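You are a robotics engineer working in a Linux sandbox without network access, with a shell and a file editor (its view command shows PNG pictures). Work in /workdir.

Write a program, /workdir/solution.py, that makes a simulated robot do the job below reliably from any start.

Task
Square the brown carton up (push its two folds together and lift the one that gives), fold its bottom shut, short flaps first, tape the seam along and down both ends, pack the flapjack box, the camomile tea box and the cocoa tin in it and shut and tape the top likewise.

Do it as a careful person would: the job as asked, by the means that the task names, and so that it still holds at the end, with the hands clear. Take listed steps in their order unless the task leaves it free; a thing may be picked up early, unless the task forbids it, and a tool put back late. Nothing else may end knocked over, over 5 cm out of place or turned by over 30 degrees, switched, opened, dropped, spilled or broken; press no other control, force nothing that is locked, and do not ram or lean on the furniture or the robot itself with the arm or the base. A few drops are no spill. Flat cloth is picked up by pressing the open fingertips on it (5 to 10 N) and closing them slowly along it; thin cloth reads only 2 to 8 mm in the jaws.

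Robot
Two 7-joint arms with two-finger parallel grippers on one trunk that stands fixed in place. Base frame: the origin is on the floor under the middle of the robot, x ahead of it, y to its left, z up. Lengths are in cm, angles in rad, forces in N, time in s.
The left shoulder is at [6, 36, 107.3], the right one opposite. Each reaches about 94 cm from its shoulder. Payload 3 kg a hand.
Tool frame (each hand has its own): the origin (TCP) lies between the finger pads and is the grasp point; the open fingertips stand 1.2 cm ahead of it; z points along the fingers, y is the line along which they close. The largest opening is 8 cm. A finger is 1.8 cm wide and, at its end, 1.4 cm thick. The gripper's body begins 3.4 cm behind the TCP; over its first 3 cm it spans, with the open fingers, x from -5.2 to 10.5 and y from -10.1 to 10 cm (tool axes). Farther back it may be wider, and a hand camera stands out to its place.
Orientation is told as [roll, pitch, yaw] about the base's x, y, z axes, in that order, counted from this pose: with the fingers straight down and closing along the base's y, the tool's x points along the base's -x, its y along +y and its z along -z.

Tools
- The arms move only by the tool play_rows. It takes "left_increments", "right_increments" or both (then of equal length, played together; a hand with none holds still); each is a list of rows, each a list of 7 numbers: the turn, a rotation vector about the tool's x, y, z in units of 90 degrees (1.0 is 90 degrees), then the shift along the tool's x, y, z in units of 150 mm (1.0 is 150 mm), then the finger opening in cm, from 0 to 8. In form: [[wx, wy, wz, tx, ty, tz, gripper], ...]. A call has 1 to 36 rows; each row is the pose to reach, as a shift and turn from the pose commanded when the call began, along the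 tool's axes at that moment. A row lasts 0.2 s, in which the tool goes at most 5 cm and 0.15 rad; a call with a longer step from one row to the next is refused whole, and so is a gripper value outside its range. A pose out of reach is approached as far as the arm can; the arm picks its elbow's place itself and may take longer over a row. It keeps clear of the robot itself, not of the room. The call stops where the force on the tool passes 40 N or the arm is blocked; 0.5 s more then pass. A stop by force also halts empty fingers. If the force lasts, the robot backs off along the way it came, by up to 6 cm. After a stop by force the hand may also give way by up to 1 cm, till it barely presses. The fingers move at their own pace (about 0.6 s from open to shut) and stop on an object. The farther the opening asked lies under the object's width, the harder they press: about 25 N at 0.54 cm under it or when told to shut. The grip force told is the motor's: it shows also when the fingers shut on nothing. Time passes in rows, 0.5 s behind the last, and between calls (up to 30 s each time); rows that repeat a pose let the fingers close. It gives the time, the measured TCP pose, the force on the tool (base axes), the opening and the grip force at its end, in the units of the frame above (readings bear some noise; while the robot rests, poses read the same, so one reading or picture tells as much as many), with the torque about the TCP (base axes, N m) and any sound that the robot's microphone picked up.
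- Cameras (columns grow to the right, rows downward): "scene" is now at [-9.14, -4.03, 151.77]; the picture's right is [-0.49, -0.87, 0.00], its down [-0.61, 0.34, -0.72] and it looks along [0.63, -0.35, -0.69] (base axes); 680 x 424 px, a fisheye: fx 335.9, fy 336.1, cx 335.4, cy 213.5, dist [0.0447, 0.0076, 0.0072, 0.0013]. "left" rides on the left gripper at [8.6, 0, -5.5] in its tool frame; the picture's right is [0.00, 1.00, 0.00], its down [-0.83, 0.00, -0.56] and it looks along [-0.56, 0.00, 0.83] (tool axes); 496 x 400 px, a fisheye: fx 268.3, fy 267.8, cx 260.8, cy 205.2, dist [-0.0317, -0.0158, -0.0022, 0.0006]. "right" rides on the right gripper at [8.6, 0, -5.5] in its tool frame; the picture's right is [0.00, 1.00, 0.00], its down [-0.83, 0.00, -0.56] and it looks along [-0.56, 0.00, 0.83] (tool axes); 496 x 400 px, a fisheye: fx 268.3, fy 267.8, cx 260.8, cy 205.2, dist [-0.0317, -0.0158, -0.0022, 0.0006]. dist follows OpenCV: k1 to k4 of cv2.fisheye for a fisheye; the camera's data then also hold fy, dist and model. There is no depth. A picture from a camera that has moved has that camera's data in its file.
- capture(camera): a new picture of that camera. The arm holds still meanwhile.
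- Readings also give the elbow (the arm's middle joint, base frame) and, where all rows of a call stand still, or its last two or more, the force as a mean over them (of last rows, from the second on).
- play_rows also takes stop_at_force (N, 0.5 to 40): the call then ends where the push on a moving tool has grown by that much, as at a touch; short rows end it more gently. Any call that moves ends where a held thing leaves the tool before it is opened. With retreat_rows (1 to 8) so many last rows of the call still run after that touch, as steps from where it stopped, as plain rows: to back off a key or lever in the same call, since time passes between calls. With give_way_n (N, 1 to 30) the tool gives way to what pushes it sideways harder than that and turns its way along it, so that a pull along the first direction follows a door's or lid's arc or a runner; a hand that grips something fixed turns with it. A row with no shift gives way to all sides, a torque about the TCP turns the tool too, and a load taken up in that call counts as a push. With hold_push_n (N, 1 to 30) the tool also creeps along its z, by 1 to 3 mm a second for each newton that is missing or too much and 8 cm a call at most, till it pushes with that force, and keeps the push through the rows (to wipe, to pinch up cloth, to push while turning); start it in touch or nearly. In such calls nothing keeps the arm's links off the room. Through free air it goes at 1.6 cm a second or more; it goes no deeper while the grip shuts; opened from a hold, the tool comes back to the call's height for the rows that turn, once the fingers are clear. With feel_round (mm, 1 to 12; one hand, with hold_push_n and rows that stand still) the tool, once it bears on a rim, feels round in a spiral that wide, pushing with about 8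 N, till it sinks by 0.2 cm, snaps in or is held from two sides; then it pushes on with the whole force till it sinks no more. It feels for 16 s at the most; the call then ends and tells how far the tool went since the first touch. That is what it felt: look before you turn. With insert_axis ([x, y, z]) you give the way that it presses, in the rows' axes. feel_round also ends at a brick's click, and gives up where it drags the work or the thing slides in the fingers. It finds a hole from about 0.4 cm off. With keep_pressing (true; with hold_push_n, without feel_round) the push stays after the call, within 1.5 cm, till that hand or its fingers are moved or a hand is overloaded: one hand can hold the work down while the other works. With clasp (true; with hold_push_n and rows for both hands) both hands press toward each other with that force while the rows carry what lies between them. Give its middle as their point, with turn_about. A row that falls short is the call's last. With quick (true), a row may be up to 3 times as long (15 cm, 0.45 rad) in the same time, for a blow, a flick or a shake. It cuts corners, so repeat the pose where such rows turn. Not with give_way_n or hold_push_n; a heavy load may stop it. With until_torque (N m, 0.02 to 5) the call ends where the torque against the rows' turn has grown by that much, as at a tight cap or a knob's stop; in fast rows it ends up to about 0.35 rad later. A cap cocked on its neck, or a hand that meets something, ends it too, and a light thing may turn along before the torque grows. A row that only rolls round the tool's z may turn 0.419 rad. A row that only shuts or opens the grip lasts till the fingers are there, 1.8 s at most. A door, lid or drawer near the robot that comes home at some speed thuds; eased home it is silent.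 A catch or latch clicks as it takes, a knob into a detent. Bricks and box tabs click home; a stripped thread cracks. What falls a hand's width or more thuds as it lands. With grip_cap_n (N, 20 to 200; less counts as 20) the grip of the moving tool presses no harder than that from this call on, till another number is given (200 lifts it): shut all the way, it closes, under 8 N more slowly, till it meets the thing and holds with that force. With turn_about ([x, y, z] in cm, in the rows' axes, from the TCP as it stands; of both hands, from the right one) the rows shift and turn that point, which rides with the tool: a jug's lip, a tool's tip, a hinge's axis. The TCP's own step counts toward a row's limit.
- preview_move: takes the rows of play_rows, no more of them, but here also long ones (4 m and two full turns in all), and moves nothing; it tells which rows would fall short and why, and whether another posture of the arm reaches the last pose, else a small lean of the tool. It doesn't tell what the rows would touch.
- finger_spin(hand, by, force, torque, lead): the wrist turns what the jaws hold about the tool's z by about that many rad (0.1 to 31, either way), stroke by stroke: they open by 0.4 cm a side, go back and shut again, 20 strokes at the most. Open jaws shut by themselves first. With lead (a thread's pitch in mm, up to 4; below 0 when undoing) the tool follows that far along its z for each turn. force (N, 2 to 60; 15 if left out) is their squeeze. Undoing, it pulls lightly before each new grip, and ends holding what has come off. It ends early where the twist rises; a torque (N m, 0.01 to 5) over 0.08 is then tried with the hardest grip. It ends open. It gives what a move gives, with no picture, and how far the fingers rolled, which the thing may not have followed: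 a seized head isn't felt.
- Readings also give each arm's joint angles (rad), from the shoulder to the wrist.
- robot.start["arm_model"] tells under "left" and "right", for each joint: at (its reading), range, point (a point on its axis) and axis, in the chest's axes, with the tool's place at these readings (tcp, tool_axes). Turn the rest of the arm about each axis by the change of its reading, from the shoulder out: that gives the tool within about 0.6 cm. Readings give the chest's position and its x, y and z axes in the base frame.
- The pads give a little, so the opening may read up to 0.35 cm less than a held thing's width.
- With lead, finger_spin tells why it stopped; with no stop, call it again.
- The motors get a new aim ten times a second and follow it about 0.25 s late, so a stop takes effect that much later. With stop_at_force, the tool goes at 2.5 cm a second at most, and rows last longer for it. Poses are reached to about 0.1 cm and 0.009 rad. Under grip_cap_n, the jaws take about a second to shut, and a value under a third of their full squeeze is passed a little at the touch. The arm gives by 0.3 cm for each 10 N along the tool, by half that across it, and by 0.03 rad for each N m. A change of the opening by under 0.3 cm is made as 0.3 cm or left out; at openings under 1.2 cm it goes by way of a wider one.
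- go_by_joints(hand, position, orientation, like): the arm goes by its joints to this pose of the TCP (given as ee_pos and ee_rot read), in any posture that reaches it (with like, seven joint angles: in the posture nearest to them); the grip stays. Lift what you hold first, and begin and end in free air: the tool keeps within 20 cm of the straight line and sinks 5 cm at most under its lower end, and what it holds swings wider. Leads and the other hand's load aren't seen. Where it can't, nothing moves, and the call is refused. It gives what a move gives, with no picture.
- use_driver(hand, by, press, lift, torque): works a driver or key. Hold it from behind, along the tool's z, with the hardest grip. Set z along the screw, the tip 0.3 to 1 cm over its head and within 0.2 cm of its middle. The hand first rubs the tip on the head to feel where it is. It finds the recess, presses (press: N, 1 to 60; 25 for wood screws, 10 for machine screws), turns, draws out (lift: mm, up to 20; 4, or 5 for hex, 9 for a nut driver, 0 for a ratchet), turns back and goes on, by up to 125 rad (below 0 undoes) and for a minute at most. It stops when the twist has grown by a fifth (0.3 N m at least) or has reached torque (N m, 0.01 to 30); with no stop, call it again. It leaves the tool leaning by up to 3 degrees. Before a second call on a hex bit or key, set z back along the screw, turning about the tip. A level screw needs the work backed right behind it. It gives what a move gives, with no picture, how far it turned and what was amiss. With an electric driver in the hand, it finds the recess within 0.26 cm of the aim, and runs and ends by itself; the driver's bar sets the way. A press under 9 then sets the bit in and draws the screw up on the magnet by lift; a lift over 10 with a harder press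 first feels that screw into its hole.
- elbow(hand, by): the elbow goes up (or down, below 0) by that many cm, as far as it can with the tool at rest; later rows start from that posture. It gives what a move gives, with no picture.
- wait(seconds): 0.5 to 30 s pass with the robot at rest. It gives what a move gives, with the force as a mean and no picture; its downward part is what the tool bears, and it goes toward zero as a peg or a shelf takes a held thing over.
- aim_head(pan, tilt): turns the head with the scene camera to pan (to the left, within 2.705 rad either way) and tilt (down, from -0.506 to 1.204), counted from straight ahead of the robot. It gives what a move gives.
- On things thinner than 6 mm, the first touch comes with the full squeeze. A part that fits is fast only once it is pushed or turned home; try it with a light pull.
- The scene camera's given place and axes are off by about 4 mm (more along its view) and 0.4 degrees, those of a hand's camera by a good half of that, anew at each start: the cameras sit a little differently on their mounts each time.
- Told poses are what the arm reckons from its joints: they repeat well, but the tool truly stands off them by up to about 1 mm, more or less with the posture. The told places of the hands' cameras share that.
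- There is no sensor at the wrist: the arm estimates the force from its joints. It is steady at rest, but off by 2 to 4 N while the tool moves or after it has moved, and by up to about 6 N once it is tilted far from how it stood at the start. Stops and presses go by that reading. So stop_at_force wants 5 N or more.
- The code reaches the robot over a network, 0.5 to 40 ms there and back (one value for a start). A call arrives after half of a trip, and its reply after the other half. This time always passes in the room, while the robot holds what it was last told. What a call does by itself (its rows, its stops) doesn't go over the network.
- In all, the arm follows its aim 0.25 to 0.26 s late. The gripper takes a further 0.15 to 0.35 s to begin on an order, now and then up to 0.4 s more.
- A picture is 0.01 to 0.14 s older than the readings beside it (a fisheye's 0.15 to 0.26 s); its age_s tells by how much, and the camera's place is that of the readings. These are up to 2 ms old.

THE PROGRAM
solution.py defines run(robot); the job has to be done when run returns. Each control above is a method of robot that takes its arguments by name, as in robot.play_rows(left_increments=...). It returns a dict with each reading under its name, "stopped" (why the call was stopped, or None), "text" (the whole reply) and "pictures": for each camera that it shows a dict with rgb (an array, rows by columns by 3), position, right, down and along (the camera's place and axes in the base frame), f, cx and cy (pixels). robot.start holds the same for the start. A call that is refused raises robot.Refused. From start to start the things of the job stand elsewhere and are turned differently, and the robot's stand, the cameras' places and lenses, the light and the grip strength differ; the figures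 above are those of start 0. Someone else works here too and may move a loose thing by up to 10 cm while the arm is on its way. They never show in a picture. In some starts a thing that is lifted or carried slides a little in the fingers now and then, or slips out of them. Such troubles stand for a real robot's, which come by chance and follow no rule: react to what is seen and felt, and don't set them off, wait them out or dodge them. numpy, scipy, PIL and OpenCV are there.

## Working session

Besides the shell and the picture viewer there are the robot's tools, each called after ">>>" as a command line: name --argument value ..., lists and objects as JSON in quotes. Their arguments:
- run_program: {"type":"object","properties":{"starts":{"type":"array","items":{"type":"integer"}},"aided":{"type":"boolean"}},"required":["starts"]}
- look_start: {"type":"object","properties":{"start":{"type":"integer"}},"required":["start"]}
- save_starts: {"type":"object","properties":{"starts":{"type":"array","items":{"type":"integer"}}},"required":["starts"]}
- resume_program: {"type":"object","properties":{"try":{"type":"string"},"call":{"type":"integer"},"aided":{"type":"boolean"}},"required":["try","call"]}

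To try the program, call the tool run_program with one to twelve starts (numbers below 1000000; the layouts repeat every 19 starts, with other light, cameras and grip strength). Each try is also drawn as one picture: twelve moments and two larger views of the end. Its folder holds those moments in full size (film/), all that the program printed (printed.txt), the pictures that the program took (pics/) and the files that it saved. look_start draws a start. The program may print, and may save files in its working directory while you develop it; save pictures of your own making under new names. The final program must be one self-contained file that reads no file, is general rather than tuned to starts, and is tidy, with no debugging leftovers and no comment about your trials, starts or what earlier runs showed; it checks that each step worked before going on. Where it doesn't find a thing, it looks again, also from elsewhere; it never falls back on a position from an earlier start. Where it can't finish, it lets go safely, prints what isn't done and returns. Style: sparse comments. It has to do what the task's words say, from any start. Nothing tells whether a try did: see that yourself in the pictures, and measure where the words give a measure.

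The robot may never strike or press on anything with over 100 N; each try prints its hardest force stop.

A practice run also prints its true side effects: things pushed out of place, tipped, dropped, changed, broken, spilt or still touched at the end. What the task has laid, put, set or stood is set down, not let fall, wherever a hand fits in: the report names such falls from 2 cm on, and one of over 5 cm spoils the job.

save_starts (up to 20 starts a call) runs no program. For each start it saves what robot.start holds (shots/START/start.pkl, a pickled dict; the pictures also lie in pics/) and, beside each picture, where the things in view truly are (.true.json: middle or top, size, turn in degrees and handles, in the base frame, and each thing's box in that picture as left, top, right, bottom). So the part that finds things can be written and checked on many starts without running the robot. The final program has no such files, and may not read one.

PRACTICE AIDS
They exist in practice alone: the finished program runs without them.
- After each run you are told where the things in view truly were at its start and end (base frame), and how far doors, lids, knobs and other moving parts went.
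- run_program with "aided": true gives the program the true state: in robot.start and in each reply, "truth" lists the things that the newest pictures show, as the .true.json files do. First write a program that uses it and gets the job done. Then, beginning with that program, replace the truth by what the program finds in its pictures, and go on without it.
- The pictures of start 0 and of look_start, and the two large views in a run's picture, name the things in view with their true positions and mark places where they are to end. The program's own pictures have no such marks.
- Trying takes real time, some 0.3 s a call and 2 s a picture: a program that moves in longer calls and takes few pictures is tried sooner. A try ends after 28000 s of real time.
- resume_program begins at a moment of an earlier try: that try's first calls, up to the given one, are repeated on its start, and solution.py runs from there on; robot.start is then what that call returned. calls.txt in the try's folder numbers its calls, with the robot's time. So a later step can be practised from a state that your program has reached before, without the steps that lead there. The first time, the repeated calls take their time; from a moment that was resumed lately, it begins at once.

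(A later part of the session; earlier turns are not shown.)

```bash
cd /workdir; cl(){ sed "s/'attempt:[0-9]*', //; s/'<lambda>:[0-9]*', //; s/ (the readings.*//; s/  */ /g" | cut -c1-210; }; grep -v "^    [0-9-]" runs/091_start94/log.txt | sed -n '/== 3/,/ 16[0-9] /p' | cl | head -14; echo; grep -v "^    [0-9-]" runs/091_start96/log.txt | sed -n '/== 3/,$p' | cl | head -42; echo ...;  grep -v "^    [0-9-]" runs/091_start96/log.txt | sed -n '/^  10[0-9][0-9] /,/== 4/p' | cl | head -40
```

```text
== 3 shut and tape the bottom 87
 91 carton 1.14 bottom up (66.1,-9.5) -90.0 sk85 r0 l2 f63 n4 | true bottom up (66.3,-10.0) -90.0 sk87 r0 l-1 n0 f62 3s
 grip right 0.3 42.4
 102 carton 1.10 bottom up (62.4,-2.8) -30.2 sk88 r2 l2 f63 n4 | true bottom up (62.6,-3.3) -28.0 sk86 r-0 l-2 n0 f62 4s
 110 carton 1.09 bottom up (62.5,-2.9) -32.2 sk90 r3 l2 f93 n2 | true bottom up (62.5,-3.1) -30.0 sk87 r-0 l-1 n0 f94 4s
 120 carton 1.13 bottom up (63.4,-2.5) -28.9 sk90 r2 l2 f56 n90 | true bottom up (63.7,-2.8) -27.0 sk87 r-1 l-1 n90 f55 4s
 STOP 129 stopped in row 4 (right hand): the force on the tool passed its limit at 50 N
 at 129 Trouble ['seal:1535', 'hold_shut:1514', 'fold_long_flaps:1264', 'mv:1848', 'move:207', 'play:1893'] [-0.4 0.2 1.1] [-2.6 0.4 16.2] 7.96 0.64 [ 66. 10.2 106.2] [ 69. -8.6 101.4]
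Trouble: stopped in row 4 (right hand): the force on the tool passed its limit at 50 N
 137 carton 1.05 bottom up (66.9,1.0) -28.4 sk90 r6 l0 f56 n92 | true bottom up (67.1,0.9) -26.0 sk87 r3 l-1 n88 f55 4s
 grip right 0.3 42.6
 148 carton 1.06 bottom up (62.2,-3.1) -30.2 sk90 r9 l2 f56 n88 | true bottom up (62.4,-3.3) -28.0 sk87 r3 l-1 n87 f55 4s
 170 carton 1.20 bottom up (63.8,-2.3) -36.1 sk87 r93 l93 f93 n75 | true bottom up (64.0,-3.3) -35.0 sk88 r90 l90 n90 f90 
 175 gun 1.21 (71.8,-60.5) 16.7 | true (70.8,-60.8) 17.0 

== 3 shut and tape the bottom 100
 104 carton 1.26 bottom up (66.1,-9.6) -89.2 sk83 r0 l2 f51 n8 | true bottom up (66.3,-9.8) -90.0 sk85 r0 l-2 n0 f50 3s
 grip right 0.3 42.5
 115 carton 1.23 bottom up (61.8,-3.0) -29.4 sk86 r3 l-2 f51 n4 | true bottom up (62.3,-3.1) -28.0 sk84 r-0 l-4 n0 f49 4s
 123 carton 1.23 bottom up (62.1,-2.5) -34.1 sk90 r2 l0 f93 n4 | true bottom up (62.6,-2.7) -33.0 sk87 r-0 l-1 n0 f94 4s
 133 carton 1.25 bottom up (62.2,-1.9) -33.0 sk90 r0 l2 f56 n92 | true bottom up (62.5,-2.0) -31.0 sk87 r-1 l-1 n90 f53 4s
 grip right 0.3 42.0
 144 carton 1.24 bottom up (62.2,-3.3) -29.8 sk89 r0 l2 f56 n88 | true bottom up (62.4,-3.4) -28.0 sk87 r0 l-1 n84 f53 4s
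 STOP 153 stopped in row 5 (right hand): the force on the tool passed its limit at 45 N
 at 153 Trouble ['seal:1535', 'hold_shut:1514', 'fold_long_flaps:1264', 'mv:1848', 'move:207', 'play:1893'] [0.7 0.6 0.4] [ 0.6 0.3 12.8] 7.95 0.97 [ 64.9 9.3 106.2] [ 67.6 -9. 100.8]
Trouble: stopped in row 5 (right hand): the force on the tool passed its limit at 45 N
 161 carton 1.13 bottom up (65.1,-0.4) -26.6 sk89 r10 l-2 f68 n88 | true bottom up (65.5,-0.5) -26.0 sk87 r10 l-1 n97 f62 3s
 grip right 0.3 41.9
 172 carton 1.17 bottom up (61.9,-3.4) -28.6 sk91 r12 l0 f63 n93 | true bottom up (62.3,-3.5) -28.0 sk87 r9 l-1 n97 f58 3s
 194 carton 1.17 bottom up (63.1,-3.4) -35.2 sk89 r93 l93 f92 n78 | true bottom up (63.7,-3.8) -34.0 sk88 r90 l90 n90 f90 
 199 gun 1.17 (79.0,-61.0) 28.7 | true (78.9,-61.2) 28.0 
 grip right 2.2 42.3
 210 gun 1.11 (66.1,-44.0) -99.3 | true (66.3,-43.9) -100.0 
 grip right 2.2 42.2
 STOP 215 stopped in row 14 (right hand): the held thing left the tool; the commanded pose is now the measured one
 at 215 Trouble ['fetch_gun:1439', 'mv:1848', 'move:207', 'play:1893', 'play:186', 'check_holds:204'] [-1.5 1.1 6.4] [ 0.2 -0.1 -1.5] 2.5 0.0 [55.2 0.1 94.5] [ 76.5 -29.8 105.2]
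Trouble: a thing slipped out of the right hand
 224 carton 1.09 bottom up (63.4,-3.0) -32.0 sk88 r93 l93 f93 n75 | true bottom up (63.9,-3.5) -32.0 sk87 r90 l90 n90 f90 
 227 gun 1.19 (74.8,-17.9) -174.2 | true (75.5,-18.0) -175.0 
 230 gun 1.17 (74.8,-17.9) -174.2 | true (75.5,-18.0) -175.0 
 241 gun 1.18 (74.9,-18.6) -176.4 | true (75.3,-18.6) -177.0 
 252 gun 1.18 (74.9,-18.6) -176.2 | true (75.3,-18.6) -177.0 
 263 gun 1.18 (74.9,-18.6) -176.2 | true (75.3,-18.6) -177.0 
 274 gun 1.18 (74.9,-18.6) -176.4 | true (75.4,-18.6) -177.0 
 285 gun 1.19 (74.9,-18.6) -176.2 | true (75.4,-18.6) -177.0 
 296 gun 1.18 (75.0,-18.6) -176.4 | true (75.4,-18.6) -177.0 
 307 gun 1.18 (75.0,-18.6) -176.2 | true (75.4,-18.5) -177.0 
 318 gun 1.20 (75.1,-18.6) -176.2 | true (75.5,-18.5) -177.0 
 329 gun 1.19 (75.0,-18.6) -176.2 | true (75.5,-18.5) -177.0 
 340 gun 1.20 (75.1,-18.6) -176.2 | true (75.6,-18.5) -177.0 
 351 gun 1.20 (75.1,-18.6) -176.4 | true (75.6,-18.5) -177.0 
 362 gun 1.19 (75.2,-18.6) -176.4 | true (75.6,-18.5) -177.0 
 373 gun 1.21 (75.2,-18.6) -176.4 | true (75.7,-18.5) -177.0 
 at 379 Trouble ['fetch_gun:1436', 'take_gun:1404', 'bring_gun:1401'] [ 1.1 1.1 25.9] [-1.9 0.3 -0.2] 2.5 0.0 [55.3 0.2 93.3] [ 71.5 -40.1 89.7]
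Trouble: the tape gun does not come to its place
 387 carton 1.09 bottom up (63.5,-3.0) -31.9 sk89 r93 l93 f93 n74 | true bottom up (64.0,-3.5) -32.0 sk87 r90 l90 n90 f90 
 392 gun 1.19 (75.2,-18.5) -176.2 | true (75.7,-18.5) -177.0 
...
 1010 gun 1.19 (77.0,-18.1) -174.6 | true (77.4,-18.0) -176.0 
 1021 gun 1.17 (77.0,-18.2) -175.6 | true (77.5,-18.0) -176.0 
 at 1027 Trouble ['fetch_gun:1436', 'take_gun:1404', 'bring_gun:1401'] [ 0.6 1.7 26.9] [-4.6 -0.5 0.4] 2.5 0.0 [55.3 0.2 93.3] [ 72. -39.3 89.9]
Trouble: the tape gun does not come to its place
 at 1032 Trouble ['seal:1536', 'fetch_gun:1447'] [-0.2 2.1 27.7] [-4. -0.7 0.1] 2.5 1.5 [55.3 0.2 93.3] [ 72.3 -40.3 94.6]
Trouble: the tape gun cannot be held
 1040 carton 1.13 bottom up (63.2,-2.8) -32.2 sk88 r56 l56 f93 n92 | true bottom up (63.6,-2.9) -31.0 sk87 r53 l53 n89 f89 3s
 1057 carton 1.12 bottom up (63.1,-2.4) -35.0 sk88 r93 l93 f93 n82 | true bottom up (63.7,-3.0) -35.0 sk88 r90 l90 n90 f90 
 1062 gun 1.17 (77.0,-18.1) -174.6 | true (77.5,-18.0) -176.0 
 1073 gun 1.20 (77.0,-18.5) -176.9 | true (77.3,-18.5) -177.0 
 1084 gun 1.17 (77.0,-18.6) -177.8 | true (77.4,-18.6) -178.0 
 1095 gun 1.23 (76.9,-19.1) -178.2 | true (77.4,-19.0) -179.0 
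 1106 gun 1.10 (75.4,-24.1) 164.0 | true (75.9,-24.2) 163.0 
 1117 gun 1.02 (68.5,-42.2) 113.8 | true (68.5,-42.8) 112.0 
 grip right 2.2 42.2
 1128 gun 1.09 (66.0,-43.8) -110.0 | true (66.4,-43.8) -111.0 
 grip right 2.2 42.0
 1139 gun 1.11 (66.1,-44.0) -99.1 | true (66.4,-43.9) -100.0 
 grip right 2.2 42.6
 1146 gun_sits_well 1.11 True 
 feel 13.02 gives 0.29
 feel 0.80 gives 0.31
 feel 11.51 gives 0.26
 1190 carton 1.10 bottom up (63.6,-3.2) -34.8 sk90 r90 l90 f90 n90 TAPED | true bottom up (64.0,-3.3) -33.0 sk87 r90 l90 n90 f90 3s
 1190 untaped 1.10 0 
 1190 untaped 1.10 0 
 1190 untaped 1.10 0 
== 4 turn the carton over 1190
```

```bash
cd /workdir && ls && wc -l src/*.py
```

```text
dev
mk.py
pics
runs
shots
solution.py
src
start0
  266 src/a_base.py
  105 src/b_things.py
  406 src/c_see.py
    9 src/c_truth.py
  940 src/d_job.py
   12 src/e_run.py
  163 src/z_dev.py
 1901 total
```

```bash
cd /workdir && cat src/a_base.py src/b_things.py
```

```text
"""Square up a flat carton, seal its bottom, pack three things and seal its top."""
from contextlib import suppress
from dataclasses import dataclass, field, replace

import cv2
import numpy as np
from scipy.spatial.transform import Rotation

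# Lengths are in cm and angles in degrees.
X, Y, Z = np.eye(3)
HANDS = ('left', 'right')
OTHER = {'left': 'right', 'right': 'left'}
TABLE = 74.0
STRAIGHT_DOWN = np.diag([-1.0, 1.0, -1.0])
SHOULDER = {'left': np.array([6, 36, 107.3]), 'right': np.array([6, -36, 107.3])}
MIDDLE_YAW = {'left': -55, 'right': 45}


class Trouble(Exception):
    """A step did not go as planned."""


def require(condition, complaint):
    if not condition:
        raise Trouble(complaint)


def V(*values):
    return np.array(values, float)


def unit(v):
    return v / np.linalg.norm(v)


def cs(angle):
    return np.cos(np.radians(angle)), np.sin(np.radians(angle))


def toward(angle):
    return V(*cs(angle), 0)


def heading(v):
    return np.degrees(np.arctan2(v[1], v[0]))


def wrap(angle, middle=0, period=360):
    return (angle - middle + period / 2) % period + middle - period / 2


def at_height(p, z):
    return V(p[0], p[1], z)


def apart(p, q):
    return np.hypot(p[0] - q[0], p[1] - q[1])


def rot(axis, angle):
    return Rotation.from_rotvec(unit(axis) * np.radians(angle)).as_matrix()


def turn_between(Ra, Rb):
    return Rotation.from_matrix(Ra.T @ Rb).as_rotvec()


def blend(Ra, Rb, share):
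    return Ra @ Rotation.from_rotvec(turn_between(Ra, Rb) * share).as_matrix()


def frame(z, x):
    z = unit(z)
    x = unit(x - z * (x @ z))
    return np.column_stack([x, np.cross(z, x), z])


def down(yaw, pitch=0):
    """Fingers down; yaw 0 has the camera toward the robot, and pitch raises the camera."""
    return rot(Z, yaw) @ STRAIGHT_DOWN @ rot(Y, pitch)


def leaning(side, tilt, camera_below=True):
    """Fingers down, with the wrist leaning toward a side."""
    return down(heading(side) + 180, -tilt) if camera_below else down(heading(side), tilt)


def yaw_of(R):
    q = Rotation.from_matrix(R @ STRAIGHT_DOWN).as_quat()
    return 2 * np.degrees(np.arctan2(q[2], q[3]))


@dataclass
class Pose:
    p: np.ndarray
    R: np.ndarray
    gap: float = None

    def __add__(self, shift):
        return Pose(self.p + shift, self.R, self.gap)

    def __sub__(self, shift):
        return self + -shift

    def at(self, z):
        return Pose(at_height(self.p, z), self.R, self.gap)

    def opened(self, gap):
        return Pose(self.p, self.R, gap)


def tip_at(point, R, edge=0.0, gap=0.0):
    """The pose that puts the fingertips, or their edge at tool x = edge, on a point."""
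    return Pose(point - R @ V(edge, 0, 1.2), R, gap)


def wrist_at(hand, pose):
    behind = pose.p - 21 * pose.R[:, 2]
    return behind + frame(pose.R[:, 2], SHOULDER[hand] - behind)[:, 0] * 8.8


def spare_reach(hand, pose):
    return 71 - np.linalg.norm(wrist_at(hand, pose) - SHOULDER[hand])


def within_reach(hand, pose):
    return pose + unit(at_height(SHOULDER[hand] - pose.p, 0)) * max(0, 4 - spare_reach(hand, pose))


class Arms:
    """Turns poses in the base frame into rows, and keeps track of what each hand was told."""

    def __init__(self, robot):
        self.robot, self.reply, self.settled = robot, robot.start, None
        self.aim = {h: self.measured(h).opened(8.0) for h in HANDS}
        self.held = dict.fromkeys(HANDS, 0.0)

    def measured(self, hand):
        R = Rotation.from_euler('xyz', self.reply[hand + '_ee_rot']).as_matrix()
        return Pose(V(*self.reply[hand + '_ee_pos']), R @ STRAIGHT_DOWN)

    def force(self, hand):
        return V(*self.reply[hand + '_contact_force'])

    def width(self, hand):
        return self.reply[hand + '_width']

    def joints(self, hand):
        return V(*self.reply[hand + '_joint angles'])

    def heard(self, sound):
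        return any(sound in line for line in self.reply['text'].split('\n') if 'heard' in line)

    def sync(self, *hands):
        for h in hands:
            self.aim[h] = self.measured(h).opened(self.aim[h].gap)

    def row(self, hand, pose):
        aim = self.aim[hand]
        turn = turn_between(aim.R, pose.R) / (np.pi / 2)
        return [float(v) for v in (*turn, *(aim.R.T @ (pose.p - aim.p) / 15), pose.gap)]

    def path(self, hand, ways, step, turn):
        last, poses = self.aim[hand], []
        for way in ways:
            gap = last.gap if way.gap is None else way.gap
            count = int(np.ceil(max(0.1, np.linalg.norm(way.p - last.p) / step,
                                    np.linalg.norm(turn_between(last.R, way.R)) / turn)))
            poses += [Pose(last.p + (way.p - last.p) * k / count, blend(last.R, way.R, k / count), gap)
                      for k in range(1, count + 1)]
            last = poses[-1]
        return poses

    def play(self, ways, step=4.0, turn=0.14, **options):
        paths = {h: self.path(h, w, step, turn) for h, w in ways.items()}
        count = max(map(len, paths.values()), default=0)
        paths = {h: p + p[-1:] * (count - len(p)) for h, p in paths.items()}
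        for first in range(0, count, 36):
            part = {h: p[first:first + 36] for h, p in paths.items()}
            self.reply = self.robot.play_rows(
                **{h + '_increments': [self.row(h, pose) for pose in p] for h, p in part.items()}, **options)
            self.aim.update({h: p[-1] for h, p in part.items()})
            stopped = self.reply['stopped']
            if stopped:
                self.sync(*HANDS)
            self.check_holds()
            if stopped:
                require('as much as was asked' in stopped, stopped)
                return True
            for h in part:
                if h + ' hand out of reach' in self.reply['text']:
                    self.sync(h)
                    goal, got = part[h][-1], self.aim[h]
                    require(np.linalg.norm(goal.p - got.p) < 1.5 and
                            np.linalg.norm(turn_between(goal.R, got.R)) < 0.15, f'the {h} hand fell short')
        return False

    def check_holds(self):
        for h in HANDS:
            lost = f'({h} hand): the held thing left' in (self.reply['stopped'] or '')
            if self.held[h] and (lost or self.width(h) < self.held[h] * 0.4):
                self.held[h] = 0.0
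                self.sync(h)
                raise Trouble(f'a thing slipped out of the {h} hand')

    def move(self, hand, *ways, **options):
        return self.play({hand: ways}, **options)

    def both(self, left, right, **options):
        return self.play({'left': left, 'right': right}, **options)

    def touch(self, hand, pose, force=5, step=0.2):
        """Goes on till it feels something. A stop relaxes the other hand too, so that one presses again."""
        other = self.aim[OTHER[hand]]
        touched = self.move(hand, pose, step=step, stop_at_force=force)
        if np.linalg.norm(other.p - self.aim[OTHER[hand]].p) > 0.2:
            self.move(OTHER[hand], other, step=0.3)
        return touched

    def approach(self, hand, pose):
        """The last stretch toward a loose thing, which may not be where it was."""
        require(not self.touch(hand, pose, 8, 0.3), f'something is in the way of the {hand} hand')

    def unwound(self, hand, ways):
        """Adds poses so that the wrist turns the way round that its joint allows."""
        last, poses = self.aim[hand], []
        for way in ways:
            a, b = (wrap(yaw_of(R), MIDDLE_YAW[hand]) for R in (last.R, way.R))
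            for share in (1 / 3, 2 / 3) if abs(a - b) > 90 else ():
                tilt = blend(rot(Z, -a) @ last.R, rot(Z, -b) @ way.R, share)
                pose = Pose(last.p + (way.p - last.p) * share, rot(Z, a + (b - a) * share) @ tilt, way.gap)
                poses.append(within_reach(hand, pose))
            poses.append(way)
            last = way
        return poses

    def travel(self, step=4.0, **ways):
        """Goes through free air."""
        self.play({h: self.unwound(h, w) for h, w in ways.items()}, step=step)
        self.sync(*ways)

    def repose(self, hand, pose, joints):
        """Goes by the joints to a pose, in the posture nearest to the given one."""
        R = pose.R @ STRAIGHT_DOWN
        yaw = np.arctan2(R[1, 0], R[0, 0])
        R = rot(Z, -np.degrees(yaw)) @ R
        angles = np.arctan2(-R[1, 2], R[1, 1]), np.arctan2(-R[2, 0], R[0, 0]), yaw
        self.reply = self.robot.go_by_joints(hand=hand, position=pose.p.tolist(),
                                             orientation=[float(a) for a in angles], like=list(joints))
        self.sync(hand)

    def grip(self, hand, width, slack, force=200):
        self.move(hand, self.aim[hand].opened(0.0), grip_cap_n=force)
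        require(abs(self.width(hand) - width) < slack, f'the {hand} hand missed its hold')
        self.held[hand] = self.width(hand)

    def release(self, hand, gap=8.0):
        self.held[hand] = 0.0
        self.move(hand, self.aim[hand].opened(min(gap, 8.0)))

    def picture(self, camera):
        if self.reply is not self.settled:
            self.reply = self.settled = self.robot.wait(seconds=0.5)
        return self.robot.capture(camera=camera)['pictures'][camera]


TIN, FLAPJACK, TEA = 'cocoa tin', 'flapjack box', 'camomile tea box'
SIZES = {TIN: (5.4, 5.4, 5.6), FLAPJACK: (13.0, 4.6, 4.2), TEA: (11.0, 5.2, 4.8)}
TOPPLED_TIN = (5.4, 5.6, 5.4)
LYING, BOTTOM_UP, UPRIGHT = 'lying', 'bottom up', 'upright'
GUN_STANCES = ((0, 0), (180, 4), (-90, 21), (90, 7), (-90, -49))
HALF_LENGTH, HALF_WIDTH, WALL, FLAP, BOARD, TAPE = 11.0, 7.5, 11.1, 7.5, 0.35, 4.8


@dataclass
class Block:
    """A thing's middle on the table, the heading of its length, and its length, width and height."""
    place: np.ndarray
    yaw: float
    size: tuple
    name: str = ''

    @property
    def round(self):
        return self.size == SIZES[TIN]

    def distance(self, points):
        """How far points are from the thing, or from the room under it."""
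        local = np.abs((points - self.place) @ rot(Z, self.yaw))
        if self.round:
            outside = np.hypot(local[..., 0], local[..., 1]) - self.size[0] / 2
        else:
            outside = np.maximum(local[..., 0] - self.size[0] / 2, local[..., 1] - self.size[1] / 2)
        return np.maximum(outside, points[..., 2] - TABLE - self.size[2])


@dataclass
class Carton:
    """Lying, place is the middle of the wall underneath; standing, the middle of the footprint."""
    stance: str
    place: np.ndarray
    yaw: float
    skew: float = 87.0
    flaps: dict = field(default_factory=dict)
    taped: bool = False

    @property
    def along(self):
        return toward(self.yaw)

    @property
    def across(self):
        return toward(self.yaw + 90)

    @property
    def rim(self):
        """The height of the upper long flaps' hinges; the short flaps' lie one board lower."""
        return TABLE + WALL + (FLAP + 0.05 if self.stance == BOTTOM_UP else 0.2)

    @property
    def shut(self):
        """Whether both long flaps lie farther down than they would stay by themselves."""
        return min(self.long_flaps) > 64

    @property
    def long_flaps(self):
        return [self.flaps.get(side, 0) for side in HANDS]

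    def outward(self, side):
        return {'far': self.along, 'near': -self.along, 'left': self.across, 'right': -self.across}[side]

    def flap_point(self, side, angle, radius, proud=BOARD):
        """A point of an upper flap that is folded in by an angle, proud of its inner face."""
        half, hinge = (HALF_WIDTH, self.rim) if side in HANDS else (HALF_LENGTH, self.rim - BOARD)
        co, si = cs(angle)
        return at_height(self.place + self.outward(side) * (half - radius * si + proud * co),
                         hinge + radius * co + proud * si)

    def blocks(self):
        height = self.rim - TABLE
        if self.shut:
            return [Block(self.place, self.yaw, (23.5, 16.5, height + 1))]
        return [Block(self.place, self.yaw, (23.5, 16.5, height + FLAP)),
                Block(self.place, self.yaw, (22.5, 30, height + 4.5))]


@dataclass
class Gun:
    """Place is under the handle just behind the roll and yaw points to the nose; tilt is about its length."""
    place: np.ndarray
    yaw: float
    tilt: int = 0
    rise: int = 0

    @property
    def on_edge(self):
        return abs(self.tilt) == 90

    def point(self, ahead, left=0.0, height=0.0):
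        return self.place + toward(self.yaw) * ahead + toward(self.yaw + 90) * left * cs(self.tilt)[0] + Z * height

    def blocks(self):
        if not self.on_edge:
            return []
        return [Block(self.point(7.6), self.yaw, (10.6, 5.2, 10.9)),
                Block(self.point(16 if self.rise > 0 else 0), self.yaw, (8, 5.2, 16 if self.rise > 0 else 21))]

    def lies_at(self, other):
        return apart(self.place, other.place) < 2.5 and abs(wrap(self.yaw - other.yaw)) < 8
```

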